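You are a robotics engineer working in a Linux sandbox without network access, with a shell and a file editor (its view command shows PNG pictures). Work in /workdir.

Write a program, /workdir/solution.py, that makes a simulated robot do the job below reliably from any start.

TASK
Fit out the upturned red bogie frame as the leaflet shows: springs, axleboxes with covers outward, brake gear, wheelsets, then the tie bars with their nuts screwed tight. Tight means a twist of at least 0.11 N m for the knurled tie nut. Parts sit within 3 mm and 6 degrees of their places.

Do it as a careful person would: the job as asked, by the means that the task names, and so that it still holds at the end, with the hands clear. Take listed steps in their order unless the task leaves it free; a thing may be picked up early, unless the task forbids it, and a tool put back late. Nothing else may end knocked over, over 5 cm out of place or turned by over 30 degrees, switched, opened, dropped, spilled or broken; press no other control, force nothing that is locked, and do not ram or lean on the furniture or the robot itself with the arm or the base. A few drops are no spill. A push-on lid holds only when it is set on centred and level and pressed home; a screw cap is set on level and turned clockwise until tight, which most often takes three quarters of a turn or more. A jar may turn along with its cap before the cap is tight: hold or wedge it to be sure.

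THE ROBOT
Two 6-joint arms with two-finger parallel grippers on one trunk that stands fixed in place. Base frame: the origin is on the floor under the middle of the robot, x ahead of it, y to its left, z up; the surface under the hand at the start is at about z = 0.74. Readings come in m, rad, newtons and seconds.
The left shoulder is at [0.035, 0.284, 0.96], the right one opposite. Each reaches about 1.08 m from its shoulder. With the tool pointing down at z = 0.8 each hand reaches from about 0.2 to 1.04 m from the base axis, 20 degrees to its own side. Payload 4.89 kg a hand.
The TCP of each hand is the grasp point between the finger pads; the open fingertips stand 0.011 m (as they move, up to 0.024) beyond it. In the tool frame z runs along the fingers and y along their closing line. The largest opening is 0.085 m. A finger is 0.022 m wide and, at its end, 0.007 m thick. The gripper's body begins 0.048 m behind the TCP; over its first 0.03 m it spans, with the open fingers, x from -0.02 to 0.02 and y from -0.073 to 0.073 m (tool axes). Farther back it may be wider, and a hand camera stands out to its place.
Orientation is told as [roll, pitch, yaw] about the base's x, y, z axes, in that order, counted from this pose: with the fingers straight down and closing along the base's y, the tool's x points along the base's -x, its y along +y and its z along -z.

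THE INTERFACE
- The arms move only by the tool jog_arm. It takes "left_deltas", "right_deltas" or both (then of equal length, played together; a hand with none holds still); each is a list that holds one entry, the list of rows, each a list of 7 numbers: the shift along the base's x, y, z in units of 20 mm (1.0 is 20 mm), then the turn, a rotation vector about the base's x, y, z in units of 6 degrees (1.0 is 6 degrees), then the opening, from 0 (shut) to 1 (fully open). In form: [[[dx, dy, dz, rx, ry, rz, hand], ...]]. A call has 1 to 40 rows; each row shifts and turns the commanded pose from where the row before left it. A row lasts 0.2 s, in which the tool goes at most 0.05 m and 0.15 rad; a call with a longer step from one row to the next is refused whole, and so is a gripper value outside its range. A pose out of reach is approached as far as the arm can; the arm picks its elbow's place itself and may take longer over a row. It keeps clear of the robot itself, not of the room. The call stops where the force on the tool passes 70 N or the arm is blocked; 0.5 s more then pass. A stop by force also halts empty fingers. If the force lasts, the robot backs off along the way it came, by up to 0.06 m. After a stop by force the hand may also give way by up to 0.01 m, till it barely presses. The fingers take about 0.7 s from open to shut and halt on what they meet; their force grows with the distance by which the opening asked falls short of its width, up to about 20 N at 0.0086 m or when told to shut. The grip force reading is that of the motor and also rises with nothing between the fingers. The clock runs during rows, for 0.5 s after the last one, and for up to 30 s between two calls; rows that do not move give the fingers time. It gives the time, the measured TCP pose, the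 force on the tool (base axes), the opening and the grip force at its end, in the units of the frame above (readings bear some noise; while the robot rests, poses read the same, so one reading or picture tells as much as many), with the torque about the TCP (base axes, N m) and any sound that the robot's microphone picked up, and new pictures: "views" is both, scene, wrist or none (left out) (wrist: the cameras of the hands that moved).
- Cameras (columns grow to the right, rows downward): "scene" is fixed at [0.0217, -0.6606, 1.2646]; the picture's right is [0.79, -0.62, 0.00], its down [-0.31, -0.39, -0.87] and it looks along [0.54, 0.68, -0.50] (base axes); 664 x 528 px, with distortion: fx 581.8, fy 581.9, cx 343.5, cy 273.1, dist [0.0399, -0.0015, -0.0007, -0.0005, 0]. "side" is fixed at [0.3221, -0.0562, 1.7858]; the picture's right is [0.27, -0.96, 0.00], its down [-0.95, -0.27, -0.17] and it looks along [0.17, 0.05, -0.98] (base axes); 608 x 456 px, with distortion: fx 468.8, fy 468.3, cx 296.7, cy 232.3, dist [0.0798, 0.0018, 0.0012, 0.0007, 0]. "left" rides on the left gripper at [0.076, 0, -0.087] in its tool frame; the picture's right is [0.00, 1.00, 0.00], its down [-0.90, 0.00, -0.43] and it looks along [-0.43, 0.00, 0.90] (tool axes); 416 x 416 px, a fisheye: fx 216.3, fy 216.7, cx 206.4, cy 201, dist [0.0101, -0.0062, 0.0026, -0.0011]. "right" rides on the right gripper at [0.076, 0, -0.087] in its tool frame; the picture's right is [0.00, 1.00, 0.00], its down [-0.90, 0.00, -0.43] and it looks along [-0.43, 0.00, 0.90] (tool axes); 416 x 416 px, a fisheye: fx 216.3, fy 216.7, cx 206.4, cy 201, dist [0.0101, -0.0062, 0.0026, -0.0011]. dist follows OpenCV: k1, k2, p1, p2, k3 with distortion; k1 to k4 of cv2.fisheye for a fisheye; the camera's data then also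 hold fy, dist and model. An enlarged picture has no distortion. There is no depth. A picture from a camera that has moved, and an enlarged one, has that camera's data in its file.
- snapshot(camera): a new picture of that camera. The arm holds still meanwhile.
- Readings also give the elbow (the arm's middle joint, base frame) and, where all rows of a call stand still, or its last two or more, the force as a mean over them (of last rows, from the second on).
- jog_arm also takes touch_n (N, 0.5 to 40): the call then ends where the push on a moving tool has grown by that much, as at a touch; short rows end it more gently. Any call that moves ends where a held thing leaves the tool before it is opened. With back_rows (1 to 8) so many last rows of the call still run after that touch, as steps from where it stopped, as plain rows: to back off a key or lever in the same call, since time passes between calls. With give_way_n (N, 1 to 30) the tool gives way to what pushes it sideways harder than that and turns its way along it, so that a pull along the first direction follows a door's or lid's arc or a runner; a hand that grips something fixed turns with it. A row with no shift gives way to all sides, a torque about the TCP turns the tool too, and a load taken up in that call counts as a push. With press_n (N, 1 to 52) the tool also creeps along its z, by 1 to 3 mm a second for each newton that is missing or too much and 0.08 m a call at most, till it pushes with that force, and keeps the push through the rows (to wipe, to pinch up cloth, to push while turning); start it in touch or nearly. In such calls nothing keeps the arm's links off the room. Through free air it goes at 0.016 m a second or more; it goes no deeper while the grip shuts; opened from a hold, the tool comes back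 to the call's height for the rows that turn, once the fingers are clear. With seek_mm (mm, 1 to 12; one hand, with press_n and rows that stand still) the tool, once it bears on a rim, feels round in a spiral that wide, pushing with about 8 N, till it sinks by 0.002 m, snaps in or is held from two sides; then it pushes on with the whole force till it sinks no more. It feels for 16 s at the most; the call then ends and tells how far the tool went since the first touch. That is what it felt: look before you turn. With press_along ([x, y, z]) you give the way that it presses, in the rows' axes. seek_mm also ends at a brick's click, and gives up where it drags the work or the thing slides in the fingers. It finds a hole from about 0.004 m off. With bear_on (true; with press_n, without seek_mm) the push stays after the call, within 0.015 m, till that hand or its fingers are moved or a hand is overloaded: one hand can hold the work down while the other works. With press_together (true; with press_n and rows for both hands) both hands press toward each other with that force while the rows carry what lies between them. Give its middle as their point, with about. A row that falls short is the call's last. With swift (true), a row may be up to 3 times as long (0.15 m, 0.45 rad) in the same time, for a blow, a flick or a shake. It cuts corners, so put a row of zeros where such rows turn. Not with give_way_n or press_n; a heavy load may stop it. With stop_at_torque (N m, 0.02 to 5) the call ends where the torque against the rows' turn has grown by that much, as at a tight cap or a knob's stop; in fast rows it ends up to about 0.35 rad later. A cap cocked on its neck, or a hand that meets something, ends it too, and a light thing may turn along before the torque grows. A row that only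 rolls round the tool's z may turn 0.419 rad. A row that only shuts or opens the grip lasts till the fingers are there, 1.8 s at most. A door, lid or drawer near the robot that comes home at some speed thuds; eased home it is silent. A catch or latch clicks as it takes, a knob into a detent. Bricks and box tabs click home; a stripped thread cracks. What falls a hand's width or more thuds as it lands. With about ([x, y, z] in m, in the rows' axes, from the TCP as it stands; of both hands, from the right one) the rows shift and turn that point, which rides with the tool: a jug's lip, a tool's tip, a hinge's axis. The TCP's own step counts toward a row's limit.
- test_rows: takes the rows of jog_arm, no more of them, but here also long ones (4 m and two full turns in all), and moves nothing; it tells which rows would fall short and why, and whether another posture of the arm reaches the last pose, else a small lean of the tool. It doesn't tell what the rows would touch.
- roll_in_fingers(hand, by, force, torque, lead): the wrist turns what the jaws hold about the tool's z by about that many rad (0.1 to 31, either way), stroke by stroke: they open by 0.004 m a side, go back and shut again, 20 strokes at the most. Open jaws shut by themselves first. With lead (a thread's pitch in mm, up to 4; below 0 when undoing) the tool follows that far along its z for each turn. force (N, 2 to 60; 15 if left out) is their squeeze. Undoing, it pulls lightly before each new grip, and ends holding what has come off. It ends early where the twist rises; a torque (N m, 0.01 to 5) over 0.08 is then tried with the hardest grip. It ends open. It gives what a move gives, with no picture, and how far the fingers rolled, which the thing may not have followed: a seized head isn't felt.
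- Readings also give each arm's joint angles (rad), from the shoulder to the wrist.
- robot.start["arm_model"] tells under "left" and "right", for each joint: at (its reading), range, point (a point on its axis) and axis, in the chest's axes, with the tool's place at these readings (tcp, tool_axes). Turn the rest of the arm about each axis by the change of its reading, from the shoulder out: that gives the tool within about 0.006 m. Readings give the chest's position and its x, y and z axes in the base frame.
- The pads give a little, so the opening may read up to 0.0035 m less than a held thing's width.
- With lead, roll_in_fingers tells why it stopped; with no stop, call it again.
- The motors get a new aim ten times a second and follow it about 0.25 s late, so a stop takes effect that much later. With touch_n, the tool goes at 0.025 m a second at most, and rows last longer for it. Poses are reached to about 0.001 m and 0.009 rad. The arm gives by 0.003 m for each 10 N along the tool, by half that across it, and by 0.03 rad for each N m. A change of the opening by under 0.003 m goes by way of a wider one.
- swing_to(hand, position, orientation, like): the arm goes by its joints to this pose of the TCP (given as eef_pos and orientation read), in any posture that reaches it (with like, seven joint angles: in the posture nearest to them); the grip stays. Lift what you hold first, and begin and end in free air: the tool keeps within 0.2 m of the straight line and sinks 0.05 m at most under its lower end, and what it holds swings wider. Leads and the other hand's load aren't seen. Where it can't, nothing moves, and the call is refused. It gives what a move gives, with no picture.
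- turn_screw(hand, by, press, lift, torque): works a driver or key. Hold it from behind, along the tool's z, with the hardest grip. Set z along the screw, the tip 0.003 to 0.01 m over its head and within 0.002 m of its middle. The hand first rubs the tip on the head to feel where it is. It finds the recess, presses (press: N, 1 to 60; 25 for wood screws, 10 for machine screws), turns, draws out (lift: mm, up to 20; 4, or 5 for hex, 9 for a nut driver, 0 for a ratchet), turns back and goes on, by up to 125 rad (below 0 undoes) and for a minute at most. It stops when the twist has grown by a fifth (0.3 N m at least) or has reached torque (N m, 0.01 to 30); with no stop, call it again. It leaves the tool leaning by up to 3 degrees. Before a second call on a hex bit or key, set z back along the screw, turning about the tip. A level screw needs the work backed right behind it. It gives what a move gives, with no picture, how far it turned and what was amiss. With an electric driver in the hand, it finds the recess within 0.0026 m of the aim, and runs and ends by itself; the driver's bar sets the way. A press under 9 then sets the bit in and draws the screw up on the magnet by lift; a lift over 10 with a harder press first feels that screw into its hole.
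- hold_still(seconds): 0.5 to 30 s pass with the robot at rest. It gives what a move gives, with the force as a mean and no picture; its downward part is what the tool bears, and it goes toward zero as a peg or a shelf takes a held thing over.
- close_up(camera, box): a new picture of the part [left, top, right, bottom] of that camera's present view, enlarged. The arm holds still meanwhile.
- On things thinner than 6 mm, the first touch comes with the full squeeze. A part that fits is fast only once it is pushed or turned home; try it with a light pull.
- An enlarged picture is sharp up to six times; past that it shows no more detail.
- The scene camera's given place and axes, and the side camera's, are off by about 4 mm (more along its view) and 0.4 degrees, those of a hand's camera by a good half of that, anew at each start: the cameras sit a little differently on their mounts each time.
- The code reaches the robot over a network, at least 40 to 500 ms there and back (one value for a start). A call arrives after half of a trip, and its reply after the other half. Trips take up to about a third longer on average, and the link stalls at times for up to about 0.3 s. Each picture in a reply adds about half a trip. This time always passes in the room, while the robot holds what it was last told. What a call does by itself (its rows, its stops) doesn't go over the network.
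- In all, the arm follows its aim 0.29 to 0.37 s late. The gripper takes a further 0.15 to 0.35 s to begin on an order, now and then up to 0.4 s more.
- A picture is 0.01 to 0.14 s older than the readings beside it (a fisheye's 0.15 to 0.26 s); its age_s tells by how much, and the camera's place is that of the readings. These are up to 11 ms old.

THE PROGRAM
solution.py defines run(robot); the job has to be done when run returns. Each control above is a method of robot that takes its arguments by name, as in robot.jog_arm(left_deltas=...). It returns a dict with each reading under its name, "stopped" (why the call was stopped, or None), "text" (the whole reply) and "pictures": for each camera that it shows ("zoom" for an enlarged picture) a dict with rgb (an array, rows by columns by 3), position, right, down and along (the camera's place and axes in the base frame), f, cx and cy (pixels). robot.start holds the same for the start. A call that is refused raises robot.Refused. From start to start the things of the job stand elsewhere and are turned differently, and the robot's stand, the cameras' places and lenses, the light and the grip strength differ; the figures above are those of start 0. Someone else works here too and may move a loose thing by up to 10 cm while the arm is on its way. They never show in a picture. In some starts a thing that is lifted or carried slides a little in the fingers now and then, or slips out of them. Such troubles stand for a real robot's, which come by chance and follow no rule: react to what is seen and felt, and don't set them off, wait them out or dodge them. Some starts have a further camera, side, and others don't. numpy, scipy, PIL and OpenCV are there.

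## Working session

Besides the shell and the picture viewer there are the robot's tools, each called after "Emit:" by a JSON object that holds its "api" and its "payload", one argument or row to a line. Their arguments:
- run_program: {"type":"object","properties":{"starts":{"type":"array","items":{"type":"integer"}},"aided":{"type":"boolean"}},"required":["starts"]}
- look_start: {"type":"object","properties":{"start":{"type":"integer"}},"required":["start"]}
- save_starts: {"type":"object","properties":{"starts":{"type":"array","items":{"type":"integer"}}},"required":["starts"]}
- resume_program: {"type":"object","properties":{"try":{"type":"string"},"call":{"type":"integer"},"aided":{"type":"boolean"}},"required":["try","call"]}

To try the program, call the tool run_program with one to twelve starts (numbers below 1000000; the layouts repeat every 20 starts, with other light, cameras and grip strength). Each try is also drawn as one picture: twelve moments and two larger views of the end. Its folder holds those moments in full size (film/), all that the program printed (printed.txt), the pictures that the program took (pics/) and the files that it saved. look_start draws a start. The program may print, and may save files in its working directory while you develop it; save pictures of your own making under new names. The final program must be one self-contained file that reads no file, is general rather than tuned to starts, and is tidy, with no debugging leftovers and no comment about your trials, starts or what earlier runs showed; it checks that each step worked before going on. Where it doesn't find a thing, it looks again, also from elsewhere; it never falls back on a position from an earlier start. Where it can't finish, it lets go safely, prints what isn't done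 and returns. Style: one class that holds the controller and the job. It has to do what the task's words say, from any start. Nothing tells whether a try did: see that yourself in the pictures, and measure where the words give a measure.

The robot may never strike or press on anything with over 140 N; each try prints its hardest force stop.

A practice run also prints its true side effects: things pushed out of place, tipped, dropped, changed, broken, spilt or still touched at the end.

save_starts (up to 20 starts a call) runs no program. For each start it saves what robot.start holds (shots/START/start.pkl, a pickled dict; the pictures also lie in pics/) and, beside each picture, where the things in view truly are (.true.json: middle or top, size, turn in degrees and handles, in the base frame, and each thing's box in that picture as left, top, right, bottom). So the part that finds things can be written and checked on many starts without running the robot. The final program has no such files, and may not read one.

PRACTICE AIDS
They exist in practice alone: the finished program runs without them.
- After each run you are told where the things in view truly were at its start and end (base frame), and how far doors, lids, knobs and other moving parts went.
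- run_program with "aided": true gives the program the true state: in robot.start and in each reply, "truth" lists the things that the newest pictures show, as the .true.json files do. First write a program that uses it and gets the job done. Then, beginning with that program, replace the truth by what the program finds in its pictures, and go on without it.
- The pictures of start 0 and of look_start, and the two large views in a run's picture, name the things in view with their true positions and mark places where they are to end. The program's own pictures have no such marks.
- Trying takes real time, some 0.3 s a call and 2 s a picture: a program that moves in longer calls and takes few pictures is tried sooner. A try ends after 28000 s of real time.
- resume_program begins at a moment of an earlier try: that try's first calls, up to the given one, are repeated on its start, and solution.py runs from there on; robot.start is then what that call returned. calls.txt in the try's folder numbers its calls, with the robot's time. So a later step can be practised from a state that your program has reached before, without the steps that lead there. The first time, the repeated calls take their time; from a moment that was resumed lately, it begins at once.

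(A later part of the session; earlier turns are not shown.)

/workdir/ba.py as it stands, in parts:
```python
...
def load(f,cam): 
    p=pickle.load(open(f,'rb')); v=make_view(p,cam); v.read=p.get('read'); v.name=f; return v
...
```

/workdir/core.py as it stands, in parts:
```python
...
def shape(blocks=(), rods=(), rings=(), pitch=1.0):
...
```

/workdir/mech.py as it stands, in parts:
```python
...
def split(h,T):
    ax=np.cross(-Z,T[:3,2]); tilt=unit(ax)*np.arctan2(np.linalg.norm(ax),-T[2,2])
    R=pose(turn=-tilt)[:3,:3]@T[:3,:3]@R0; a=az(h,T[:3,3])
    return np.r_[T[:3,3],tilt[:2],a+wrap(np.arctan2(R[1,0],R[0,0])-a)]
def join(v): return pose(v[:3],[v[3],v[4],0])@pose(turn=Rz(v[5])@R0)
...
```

```bash
cd /workdir; for d in runs/0{07,08,09,10,11,12,13,14}*; do echo $d $(stat -c %y $d/solution.py | cut -c12-19) $(stat -c %y $d/printed.txt | cut -c12-19); grep -E "AFTER|MOVED|FRAME" $d/printed.txt | cut -c1-330; grep -B4 LOST $d/printed.txt | cut -c1-300; done
```

```text
runs/007_start1 13:32:53 13:39:56
AFTER SURVEY []
MOVED {'name': 'bronze axlebox', 'centre': [0.472, -0.298, 0.759], 'size': [0.032, 0.023, 0.02], 'yaw': -6.0, 'tilt': 0, 'foot_top_z': [0.749, 0.769]} [{'name': 'bronze axlebox', 'centre': [0.492, 0.168, 0.803], 'size': [0.032, 0.023, 0.02], 'yaw': -84.0, 'tilt': 0, 'foot_top_z': [0.793, 0.813]}, {'name': 'bronze axlebox', 'cent
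runs/007_start2 13:33:32 13:39:35
AFTER SURVEY []
MOVED {'name': 'yellow coil spring', 'centre': [0.59, -0.258, 0.758], 'size': [0.014, 0.014, 0.018], 'yaw': -168.0, 'tilt': 0, 'foot_top_z': [0.749, 0.767]} [{'name': 'yellow coil spring', 'centre': [0.591, 0.005, 0.784], 'size': [0.014, 0.014, 0.018], 'yaw': -146.0, 'tilt': 0, 'foot_top_z': [0.775, 0.793]}, {'name': 'yellow coi
MOVED {'name': 'bronze axlebox', 'centre': [0.68, -0.388, 0.759], 'size': [0.032, 0.023, 0.02], 'yaw': -6.0, 'tilt': 0, 'foot_top_z': [0.749, 0.769]} [{'name': 'bronze axlebox', 'centre': [0.589, 0.005, 0.803], 'size': [0.032, 0.023, 0.02], 'yaw': -90.0, 'tilt': 0, 'foot_top_z': [0.793, 0.813]}, {'name': 'bronze axlebox', 'centr
      inhand (array([98.9, 44.5, 78.3]), -90.0, 0)
l 378.9 lift [ 542.6 -145.9  902.1] e [-1.8  0.7  2.1] F [0.1, -0.3, 0.6] [0.0, -0.01, 0.03] gap 0.0 34.5 
l 380.2  [ 541.7 -145.1  999.5] e [-2.2  1.3 -0.5] F [0.2, -0.1, 0.6] [0.0, 0.01, 0.0] gap 0.0849 0.1 
l 383.9  [ 493.8  447.2 1003. ] e [-6.2 -2.8  3. ] F [-0.6, 0.0, 0.0] [-0.01, -0.05, 0.0] gap 0.0849 0.1 
LOST [{'name': 'tie bar', 'centre': [0.592, -0.05, 0.823], 'size': [0.238, 0.014, 0.017], 'yaw': -90.0, 'tilt': 0, 'foot_top_z': [0.815, 0.832]}, {'name': 'tie bar', 'centre': [0.541, -0.147, 0.757], 'size': [0.238, 0.014, 0.017], 'yaw': -93.0, 'tilt': 0, 'foot_top_z': [0.749, 0.766]}]
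runs/007_start3 13:33:35 13:39:56
AFTER SURVEY []
runs/007_start4 13:33:33 13:39:52
AFTER SURVEY []
runs/007_start5 13:32:53 13:39:44
AFTER SURVEY []
      inhand (array([-20.6,  88.8, 141.9]), 88.0, 0)
r 77.8 lift [ 580.8 -400.7  899.7] e [ 0.4  0.4 -0.3] F [0.4, 0.0, 0.0] [0.04, 0.03, 0.02] gap 0.0 31.5 
r 79.1  [ 581.  -401.6  999.8] e [ 0.5 -0.6 -0.2] F [-0.8, -0.3, 0.5] [0.05, -0.04, -0.01] gap 0.0852 1.6 
r 82.3  [ 500.4 -450.   999.8] e [ 0.4  0.  -0.2] F [0.4, -0.1, -0.8] [-0.03, -0.03, 0.0] gap 0.0852 0.1 
LOST [{'name': 'yellow coil spring', 'centre': [0.67, -0.421, 0.758], 'size': [0.014, 0.014, 0.018], 'yaw': 88.0, 'tilt': 0, 'foot_top_z': [0.749, 0.767]}, {'name': 'yellow coil spring', 'centre': [0.498, -0.443, 0.758], 'size': [0.014, 0.014, 0.018], 'yaw': 136.0, 'tilt': 0, 'foot_top_z': [0.749, 0
--
      inhand (array([  0.7,   0.8, 146.7]), 121.0, 0)
r 327.9 lift [ 438.3 -114.9  900.7] e [-0.7 -0.8  0.7] F [0.5, 0.9, 0.8] [-0.04, 0.06, -0.03] gap 0.0 32.6 
r 329.3  [ 437.8 -114.1 1001.1] e [-1.   0.2  1.1] F [0.5, 0.4, -0.3] [-0.01, 0.03, -0.01] gap 0.0851 0.0 
r 331.9  [ 499.5 -450.9  999.5] e [-0.5 -0.9 -0.5] F [-0.4, 0.2, 0.3] [0.0, 0.0, -0.01] gap 0.0851 0.0 
LOST [{'name': 'brass brake link', 'centre': [0.439, -0.114, 0.754], 'size': [0.044, 0.013, 0.011], 'yaw': 121.0, 'tilt': 0, 'foot_top_z': [0.749, 0.76]}]
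runs/007_start6 13:32:52 13:39:45
AFTER SURVEY []
MOVED {'name': 'bronze axlebox', 'centre': [0.671, -0.352, 0.759], 'size': [0.032, 0.023, 0.02], 'yaw': 178.0, 'tilt': 0, 'foot_top_z': [0.749, 0.769]} [{'name': 'bronze axlebox', 'centre': [0.489, 0.005, 0.803], 'size': [0.032, 0.023, 0.02], 'yaw': -90.0, 'tilt': 0, 'foot_top_z': [0.793, 0.813]}, {'name': 'bronze axlebox', 'cen
      inhand (array([ 28.7, -44.2, 115.5]), 22.0, 0)
r 98.0 lift [445.3  33.5 899.3] e [-0.6 -0.5 -0.7] F [0.6, -0.3, 0.4] [0.01, 0.01, 0.03] gap 0.0 34.8 
r 99.3  [445.7  34.1 998.1] e [-0.   0.2 -1.9] F [0.1, -0.9, 0.1] [0.01, -0.01, -0.02] gap 0.0851 0.1 
r 102.7  [ 499.7 -451.9  999.7] e [-0.3 -1.9 -0.3] F [0.2, 0.0, 0.7] [0.0, 0.01, 0.03] gap 0.0851 0.1 
LOST [{'name': 'yellow coil spring', 'centre': [0.49, 0.005, 0.784], 'size': [0.014, 0.014, 0.018], 'yaw': 22.0, 'tilt': 0, 'foot_top_z': [0.775, 0.793]}, {'name': 'yellow coil spring', 'centre': [0.446, 0.034, 0.758], 'size': [0.014, 0.014, 0.018], 'yaw': -87.0, 'tilt': 0, 'foot_top_z': [0.749, 0.7
runs/007_start7 13:32:49 13:38:35
AFTER SURVEY []
runs/007_start9 13:33:34 13:39:31
AFTER SURVEY []
      inhand (array([-59.1, -19. , 150.3]), -80.0, 0)
r 125.8 lift [ 850.3 -186.5  899.2] e [-0.7  0.5 -0.8] F [-0.2, -0.2, -0.3] [0.0, 0.03, -0.03] gap 0.0001 35.9 
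r 127.1  [ 850.2 -186.1  999.2] e [-0.6  0.8 -0.8] F [0.3, -0.4, 0.2] [0.0, -0.01, -0.01] gap 0.0855 0.1 
r 130.2  [ 501.3 -450.2  999.4] e [ 1.3 -0.2 -0.6] F [-0.2, -0.2, 0.1] [0.01, -0.04, -0.01] gap 0.0855 0.0 
LOST [{'name': 'yellow coil spring', 'centre': [0.514, 0.033, 0.784], 'size': [0.014, 0.014, 0.018], 'yaw': 148.0, 'tilt': 0, 'foot_top_z': [0.775, 0.793]}, {'name': 'yellow coil spring', 'centre': [0.64, 0.017, 0.784], 'size': [0.014, 0.014, 0.018], 'yaw': 16.0, 'tilt': 0, 'foot_top_z': [0.775, 0.7
runs/008*
runs/009*
runs/010*
runs/011*
runs/012*
runs/013*
runs/014*stat: cannot statx 'runs/008*/solution.py': No such file or directory
stat: cannot statx 'runs/008*/printed.txt': No such file or directory
grep: runs/008*/printed.txt: No such file or directory
grep: runs/008*/printed.txt: No such file or directory
stat: cannot statx 'runs/009*/solution.py': No such file or directory
stat: cannot statx 'runs/009*/printed.txt': No such file or directory
grep: runs/009*/printed.txt: No such file or directory
grep: runs/009*/printed.txt: No such file or directory
stat: cannot statx 'runs/010*/solution.py': No such file or directory
stat: cannot statx 'runs/010*/printed.txt': No such file or directory
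grep: runs/010*/printed.txt: No such file or directory
grep: runs/010*/printed.txt: No such file or directory
stat: cannot statx 'runs/011*/solution.py': No such file or directory
stat: cannot statx 'runs/011*/printed.txt': No such file or directory
grep: runs/011*/printed.txt: No such file or directory
grep: runs/011*/printed.txt: No such file or directory
stat: cannot statx 'runs/012*/solution.py': No such file or directory
stat: cannot statx 'runs/012*/printed.txt': No such file or directory
grep: runs/012*/printed.txt: No such file or directory
grep: runs/012*/printed.txt: No such file or directory
stat: cannot statx 'runs/013*/solution.py': No such file or directory
stat: cannot statx 'runs/013*/printed.txt': No such file or directory
grep: runs/013*/printed.txt: No such file or directory
grep: runs/013*/printed.txt: No such file or directory
stat: cannot statx 'runs/014*/solution.py': No such file or directory
stat: cannot statx 'runs/014*/printed.txt': No such file or directory
grep: runs/014*/printed.txt: No such file or directory
grep: runs/014*/printed.txt: No such file or directory
```

```bash
cd /workdir
python3 - <<'E'
import re,glob,numpy as np
for f in sorted(glob.glob('runs/007*/printed.txt')):
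    L=open(f).read().split('\n'); cur=None; rec={}; errs=[]
    for i,l in enumerate(L):
        if l.startswith('=='): cur=l.split()[1]; rec[cur]=[]
        m=re.search(r'inhand \(array\(\[(.*)\]\), (.*), (.*)\)',l)
        if m: rec[cur].append((L[i+1].split()[2],np.array(eval('['+m[1]+']')),float(m[3]),re.search(r'gap (\S+ \S+)',L[i+1])[1]))
        m=re.search(r'(carry|over) \[.*?\] e \[(.*?)\]',l)
        if m: errs.append([float(x) for x in m[2].split()])
    print(f,np.std(errs,0).round(2),rec['wheel0'][0][3],rec['spring3'][0][3])
    for k,r in rec.items():
        if len(r)>1 and (np.ptp([x[1] for x in r],axis=0).max()>1.5 or max(x[2]%90 for x in r if x[2]<80 or 1)>1 and 'wheel' not in k or np.ptp([x[2] for x in r])>1): print('   ',k,[(a,b.tolist(),c) for a,b,c,d in r])
    print('    z:',' '.join('%s %.0f/%.0f'%(k[:2],r[-1][1][0],r[-1][1][2]) for k,r in rec.items() if r))
E
grep -A14 "== spring1" runs/007_start3/printed.txt | grep -v -E "inhand|==|held" | cut -c1-120; python3 -c "
import pickle
for s in range(20):
    d=pickle.load(open(f'/workdir/shots/{s}/start.pkl','rb')); print(s,d['chest axes'][0],d['pictures']['left']['rgb'].shape[0],d['pictures']['left']['f'],d['pictures']['left']['model'],d['pictures']['right']['f'],(d['pictures']['right']['position']-d['right_eef_pos']).round(3),d['pictures']['right']['along'][0],end=' | ')"
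```

```text
runs/007_start1/printed.txt [0.57 0.7  0.56] 0.0134 36.6 0.0143 36.9
    z: sp -0/20 sp -0/20 sp 0/20 sp -1/20 ax 1/20 ax 2/20 ax -1/19 ax -0/20 be -0/14 be 0/13 li 1/21 wh -0/15 wh 0/13 ti -0/23
runs/007_start2/printed.txt [0.94 1.38 1.07] 0.0136 42.8 0.0136 42.5
    z: sp -3/19 sp -0/20 sp 0/20 sp -0/20 ax -0/20 ax -0/23 ax 0/20 ax 0/20 be 1/13 li 1/21 wh 0/14 wh -2/15 ti 0/23 ti 99/78
runs/007_start3/printed.txt [1.37 1.5  1.03] 0.0138 42.3 0.0132 42.8
    z: sp 2/17 sp 3/18 sp -1/22 sp -1/21 ax -0/21 ax 2/21 ax 1/20 be 1/13 be -1/14 li -0/20 wh 0/13 wh -1/15 ti -1/23 ti 1/22
runs/007_start4/printed.txt [0.75 0.71 0.62] 0.0135 24.9 0.0133 25.4
    z: sp 0/19 sp -1/20 sp 0/20 sp 0/20 ax -1/20 ax -0/20 be 0/14 be -0/13 li -0/20 wh 0/14 wh 0/14 ti -0/24 ti -0/24
runs/007_start5/printed.txt [0.77 0.51 0.71] 0.0137 40.8 0.0135 41.0
    spring1 [('lift', [0.1, 0.1, 20.1], 0.0), ('carry', [0.5, -0.2, 17.8], 0.0), ('hover', [0.5, 0.1, 17.9], 0.0), ('insert', [0.5, 0.2, 18.1], 0.0)]
    z: sp -21/142 sp 0/18 sp 0/20 sp -0/20 ax 1/20 ax -0/23 ax 0/21 ax 0/20 be -1/15 be 1/14 li 1/147 wh -0/14 wh -0/14 ti -1/23 ti -1/23
runs/007_start6/printed.txt [0.94 0.85 1.01] 0.0132 43.0 0.0133 42.8
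    z: sp -1/24 sp 29/116 sp 1/24 sp -0/24 ax 0/20 ax 1/20 ax -0/20 ax -2/19 be -0/12 be 0/13 li 1/21 wh 0/13 wh -1/14 ti -1/28 ti -1/23
runs/007_start7/printed.txt [1.07 1.21 1.13] 0.0134 42.9 0.0129 42.7
    z: sp 0/20 sp 2/21 sp -0/20 sp 0/20 ax -0/20 ax -1/20 be -0/13 li 1/20 wh -0/15 wh 1/14 ti -1/24 ti 1/22
runs/007_start9/printed.txt [0.68 0.58 0.76] 0.0135 45.1 0.014 45.1
    z: sp -1/24 sp 0/20 sp -59/150 sp 1/20 ax 1/20 ax -0/20 ax -0/20 be 1/14 be 1/13 li -0/21 wh -0/15 wh -0/15 ti 0/23 ti 1/22
r 94.1 over [ 497.4 -285.8  908. ] e [ 1.4 -1.8  0. ] F [0.2, 0.8, 0.2] [-0.02, -0.04, -0.01] gap 0.0299 0.0 
r 95.7 low [ 495.1 -280.5  799.4] e [-0.9  3.5  1.4] F [0.4, -0.8, 0.6] [-0.02, 0.03, 0.0] gap 0.0299 0.0 
r 97.6 down [ 496.  -286.7  776.5] e [ 0.  -2.7 -1.5] F [0.6, 0.1, 0.3] [-0.01, 0.0, 0.0] gap 0.0299 0.0 
r 99.6 shut [ 495.9 -286.7  776.5] e [-0.1  0.   0. ] F [-0.2, 0.6, 0.5] [0.0, 0.05, 0.0] gap 0.014 42.7 
r 101.2 lift [ 494.6 -284.6  902.5] e [-1.4  2.1  2.5] F [-0.2, -0.7, 0.6] [-0.01, 0.01, 0.01] gap 0.014 43.0 
r 106.7 carry [518.1 152.4 899.7] e [-0.5 -2.6 -0.3] F [-0.8, 0.3, -0.5] [0.05, 0.0, 0.0] gap 0.014 42.2 
r 108.1 hover [517.  154.3 849. ] e [-1.6 -0.7 -1. ] F [0.1, 0.5, -0.3] [0.01, 0.02, -0.02] gap 0.014 42.9 
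r 112.8 insert [518.4 152.5 815.3] e [-0.2 -2.5 15.3] F [-0.6, -0.5, -0.1] [0.02, -0.01, 0.0] gap 0.014 42.6 stopped in 
r 114.7 open [518.4 152.5 815.2] e [-0.2 -2.5 -0.1] F [-0.5, 0.6, -0.1] [-0.04, -0.01, 0.01] gap 0.0217 0.1 
0 [1.0, 0.0004, 0.0] 416 216.3 fisheye 216.3 [-0.076 -0.     0.087] 0.4304 | 1 [1.0, 0.0, 0.0] 416 216.3 fisheye 216.3 [-0.075  0.     0.088] 0.4293 | 2 [1.0, 0.0, 0.0] 416 216.3 fisheye 216.3 [-0.075  0.     0.087] 0.4304 | 3 [1.0, 0.0, 0.0] 416 216.3 fisheye 216.3 [-0.076 -0.     0.088] 0.4294 | 4 [1.0, 0.0, 0.0] 416 216.3 fisheye 216.3 [-0.076  0.     0.087] 0.4308 | 5 [1.0, 0.0, 0.0] 416 216.3 fisheye 216.3 [-0.075 -0.     0.087] 0.4308 | 6 [1.0, 0.0, 0.0] 416 216.3 fisheye 216.3 [-0.075  0.     0.087] 0.4299 | 7 [1.0, 0.0, 0.0] 416 216.3 fisheye 216.3 [-0.075  0.     0.087] 0.4306 | 8 [1.0, 0.0004, 0.0] 416 216.3 fisheye 216.3 [-0.076  0.     0.087] 0.4299 | 9 [1.0, 0.0, 0.0] 416 216.3 fisheye 216.3 [-0.076  0.001  0.087] 0.4304 | 10 [1.0, 0.0004, 0.0] 416 216.3 fisheye 216.3 [-0.076  0.     0.087] 0.4301 | 11 [1.0, 0.0004, 0.0] 416 216.3 fisheye 216.3 [-0.076 -0.     0.087] 0.43 | 12 [1.0, 0.0, 0.0] 416 216.3 fisheye 216.3 [-0.076  0.     0.087] 0.4318 | 13 [1.0, 0.0004, 0.0] 416 216.3 fisheye 216.3 [-0.076  0.001  0.088] 0.4301 | 14 [1.0, 0.0004, 0.0] 416 216.3 fisheye 216.3 [-0.076  0.     0.087] 0.4302 | 15 [1.0, 0.0004, 0.0] 416 216.3 fisheye 216.3 [-0.075  0.     0.087] 0.4318 | 16 [1.0, 0.0, 0.0] 416 216.3 fisheye 216.3 [-0.075  0.     0.087] 0.4297 | 17 [1.0, 0.0, 0.0] 416 216.3 fisheye 216.3 [-0.076 -0.     0.087] 0.428 | 18 [1.0, 0.0, 0.0] 416 216.3 fisheye 216.3 [-0.076  0.     0.087] 0.4292 | 19 [1.0, 0.0, 0.0] 416 216.3 fisheye 216.3 [-0.076 -0.001  0.088] 0.4299 | 
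```

```bash
cd /workdir && ls -la && cat core.py
```

```text
total 104
drwxr-xr-x  8 agent agent 4096 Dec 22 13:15 .
drwxr-xr-x 22 root  root  4096 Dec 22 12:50 ..
drwxr-xr-x  2 agent agent 4096 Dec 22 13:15 __pycache__
-rw-r--r--  1 agent agent 3066 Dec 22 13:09 ba.py
-rw-r--r--  1 agent agent 2574 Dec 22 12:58 base.py
-rw-r--r--  1 agent agent 7437 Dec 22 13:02 core.py
-rw-r--r--  1 agent agent 1499 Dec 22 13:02 fitframe.py
-rw-r--r--  1 agent agent  910 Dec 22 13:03 fitframe2.py
-rw-r--r--  1 agent agent  753 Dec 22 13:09 fitframe3.py
-rw-r--r--  1 agent agent 1717 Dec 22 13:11 fitframe4.py
-rw-r--r--  1 agent agent 2981 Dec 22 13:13 fitparts.py
-rw-r--r--  1 agent agent 8282 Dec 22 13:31 mech.py
-rw-r--r--  1 agent agent 1131 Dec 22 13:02 ortho.py
drwxr-xr-x  2 agent agent 4096 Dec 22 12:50 pics
drwxr-xr-x 15 agent agent 4096 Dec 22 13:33 runs
drwxr-xr-x 22 agent agent 4096 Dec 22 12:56 shots
-rw-r--r--  1 agent agent 8282 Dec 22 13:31 solution.py
drwxr-xr-x  3 agent agent 4096 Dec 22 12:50 start0
drwxr-xr-x  2 agent agent 4096 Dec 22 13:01 tmp
-rw-r--r--  1 agent agent  780 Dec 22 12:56 tools_montage.py
import itertools
from types import SimpleNamespace as Record

import cv2
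import numpy as np
from scipy.spatial import ConvexHull
from scipy.spatial.transform import Rotation

MM = 1e-3
X, Y, Z = np.eye(3)
SIGNS = list(itertools.product((-1, 1), repeat=2))


def unit(v):
    return v / (np.linalg.norm(v, axis=-1, keepdims=True) + 1e-12)


def pose(shift=(0, 0, 0), turn=(0, 0, 0)):
    T = np.eye(4)
    turn = np.asarray(turn, float)
    T[:3, :3] = turn if turn.ndim == 2 else cv2.Rodrigues(turn)[0]
    T[:3, 3] = shift
    return T


def inverse(T):
    return pose(-T[:3, :3].T @ T[:3, 3], T[:3, :3].T)


def apply(T, points):
    return np.asarray(points) @ T[:3, :3].T + T[:3, 3]


def turn_between(A, B):
    return Rotation.from_matrix(B[:3, :3] @ A[:3, :3].T).as_rotvec()


def nudged(T, shift=(0, 0, 0), turn=(0, 0, 0)):
    return pose(T[:3, 3] + shift, pose(turn=turn)[:3, :3] @ T[:3, :3])


def block(x, y, length, width, low, high, top=(0, 0, 0), foot=(0, 0, 0)):
    levels = [(foot[0], foot[1], low), (0, 0, low + foot[2]), (0, 0, high - top[2]), (top[0], top[1], high)]
    return MM * np.array([[x + i * (length / 2 - a), y + j * (width / 2 - b), z] for a, b, z in levels for i, j in SIGNS])


def rod(x, y, low, high, radius, top_radius=None):
    return MM * np.array([x, y, low, high, radius, top_radius or radius])


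def circle(x, y, z, radius, count):
    a = np.arange(count) * 2 * np.pi / count
    out = np.c_[np.cos(a), np.sin(a), 0 * a]
    return [x, y, z] + radius * out, np.cross(Z, out)


def shape(blocks=(), rods=(), rings=(), pitch=1.0):
    pitch *= MM
    edges, hulls = [], [ConvexHull(b) for b in blocks]
    for hull in hulls:
        for face, others in enumerate(hull.neighbors):
            for k, other in enumerate(others):
                if face < other and hull.equations[face, :3] @ hull.equations[other, :3] < 0.99:
                    a, b = hull.points[np.delete(hull.simplices[face], k)]
                    count = max(1, round(np.linalg.norm(b - a) / pitch))
                    edges.append((a + np.outer((np.arange(count) + 0.5) / count, b - a), np.tile(unit(b - a), (count, 1))))
    rims = {tuple(MM * np.array(r)) for r in rings}
    for x, y, low, high, r0, r1 in rods:
        hulls.append(ConvexHull(np.r_[circle(x, y, low, r0, 16)[0], circle(x, y, high, r1, 16)[0]]))
        rims |= {(x, y, low, r0), (x, y, high, r1)}
    faces = [np.unique(h.equations.round(7), axis=0) for h in hulls]
    s = Record(planes=np.concatenate(faces), first=np.cumsum([0] + [len(f) for f in faces[:-1]]), rods=rods, pitch=pitch,
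               corners=np.concatenate([h.points[h.vertices] for h in hulls]))
    if edges:
        points, along = map(np.concatenate, zip(*edges))
        u = unit(np.cross(along, [0.53, 0.31, 0.79]))
        solid = np.mean([distance(s, points + 0.2 * MM * (np.cos(a) * u + np.sin(a) * np.cross(along, u))) < 0
                         for a in np.arange(32) * np.pi / 16], axis=0)
        crease = (abs(solid - 0.5) > 0.04) & (solid < 0.9)
        edges = [(points[crease], along[crease])]
    edges += [circle(*r, max(12, round(2 * np.pi * r[3] / pitch))) for r in sorted(rims)]
    s.points, s.along = map(np.concatenate, zip(*edges))
    s.radius = np.linalg.norm(s.corners, axis=1).max()
    return s


def distance(s, points):
    return np.maximum.reduceat(points @ s.planes[:, :3].T + s.planes[:, 3], s.first, axis=1).min(axis=1)


def hidden(s, points, eye, grow=-0.12 * MM):
    near = (points @ s.planes[:, :3].T + s.planes[:, 3] - grow).astype(np.float32)
    far = (s.planes[:, :3] @ eye + s.planes[:, 3] - grow).astype(np.float32)
    falling = near > far
    with np.errstate(divide="ignore", invalid="ignore"):
        cut = near / (near - far)
    enter = np.maximum.reduceat(np.where(near > 0, np.where(falling, cut, 2), 0), s.first, axis=1)
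    leave = np.minimum.reduceat(np.where((far > 0) & ~falling, cut, 1), s.first, axis=1)
    return (enter < leave).any(axis=1)


def outline(s, eye):
    points, along = [s.points], [s.along]
    for x, y, low, high, r0, r1 in s.rods:
        away = np.hypot(eye[0] - x, eye[1] - y)
        reach = r0 + (r1 - r0) * (eye[2] - low) / (high - low)
        if away > 1.5 * abs(reach):
            count = max(2, round((high - low) / min(s.pitch, 2 * MM)))
            for sign in (-1, 1):
                angle = np.arctan2(eye[1] - y, eye[0] - x) + sign * np.arccos(reach / away)
                out = np.array([np.cos(angle), np.sin(angle), 0])
                a, b = [x, y, low] + r0 * out, [x, y, high] + r1 * out
                points.append(a + np.outer((np.arange(count) + 0.5) / count, b - a))
                along.append(np.tile(unit(b - a), (count, 1)))
    points, along = np.concatenate(points), np.concatenate(along)
    keep = abs(np.sum(unit(points - eye) * along, axis=1)) < 0.97
    keep[keep] = ~hidden(s, points[keep], eye)
    return points[keep], along[keep]


def make_view(picture, camera):
    rgb = picture["rgb"].astype(np.float32)
    tone = np.log(cv2.GaussianBlur(rgb, (0, 0), 0.8) + 20)
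    grey = tone.mean(axis=2, keepdims=True)
    tone = grey + 2.0 * (tone - grey)
    gx, gy = (cv2.Scharr(tone, -1, *d) / 32 for d in ((1, 0), (0, 1)))
    tensor = np.dstack([(gx * gx - gy * gy).mean(axis=2), 2 * (gx * gy).mean(axis=2)])
    axes = np.array([picture["right"], picture["down"], picture["along"]]).T
    return Record(rgb=rgb, tensor=tensor, camera=camera, f=picture["f"], centre=np.array([picture["cx"], picture["cy"]]),
                  given=pose(picture["position"], Rotation.from_matrix(axes).as_matrix()), screens=[])


def eye_pose(view):
    return view.given @ view.camera.fix


def project(view, points):
    p = apply(inverse(eye_pose(view)), points)
    return view.centre + view.f * p[..., :2] / np.maximum(p[..., 2:], 0.01)


def edges_in(view, s, T, screens=()):
    eye = eye_pose(view)[:3, 3]
    points, along = outline(s, apply(inverse(T), eye))
    world = apply(T, points)
    uv = project(view, world)
    keep = ((uv > 3) & (uv < np.array(view.rgb.shape[1::-1]) - 4)).all(axis=1)
    for other, place, grow in [*view.screens, *screens]:
        back = inverse(place)
        keep[keep] = ~hidden(other, apply(back, world[keep]), apply(back, eye), grow)
    return points[keep], along[keep]


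def normals_in(view, T, points, along):
    uv = project(view, apply(T, points))
    step = unit(project(view, apply(T, points + 0.1 * MM * along)) - uv)
    return uv, step[:, ::-1] * [1, -1]


def profiles(view, uv, normal, reach):
    grid = (uv[:, None] + np.arange(-reach, reach + 1)[:, None] * normal[:, None]).astype(np.float32)
    t = cv2.remap(view.tensor, grid, None, cv2.INTER_LINEAR)
    c, s = normal[:, :1] ** 2 - normal[:, 1:] ** 2, 2 * normal[:, :1] * normal[:, 1:]
    return np.sqrt(np.maximum(t[..., 0] * c + t[..., 1] * s - 0.8 * abs(t[..., 1] * c - t[..., 0] * s), 0))


def nearest_edges(view, uv, normal, spread):
    reach = int(2.5 * spread + 2)
    p = profiles(view, uv, normal, reach)
    before, mid, after = p[:, :-2], p[:, 1:-1], p[:, 2:]
    peak = (mid > before) & (mid >= after)
    offset = np.arange(1 - reach, reach) + peak * 0.5 * (after - before) / np.maximum(2 * mid - before - after, 1e-9)
    near = peak * np.exp(-0.5 * (offset / spread) ** 2)
    best = np.arange(len(uv)), (near * mid / (mid + 0.05)).argmax(axis=1)
    return offset[best], near[best] * mid[best] ** 2 / (mid[best] ** 2 + 0.015 ** 2)
```

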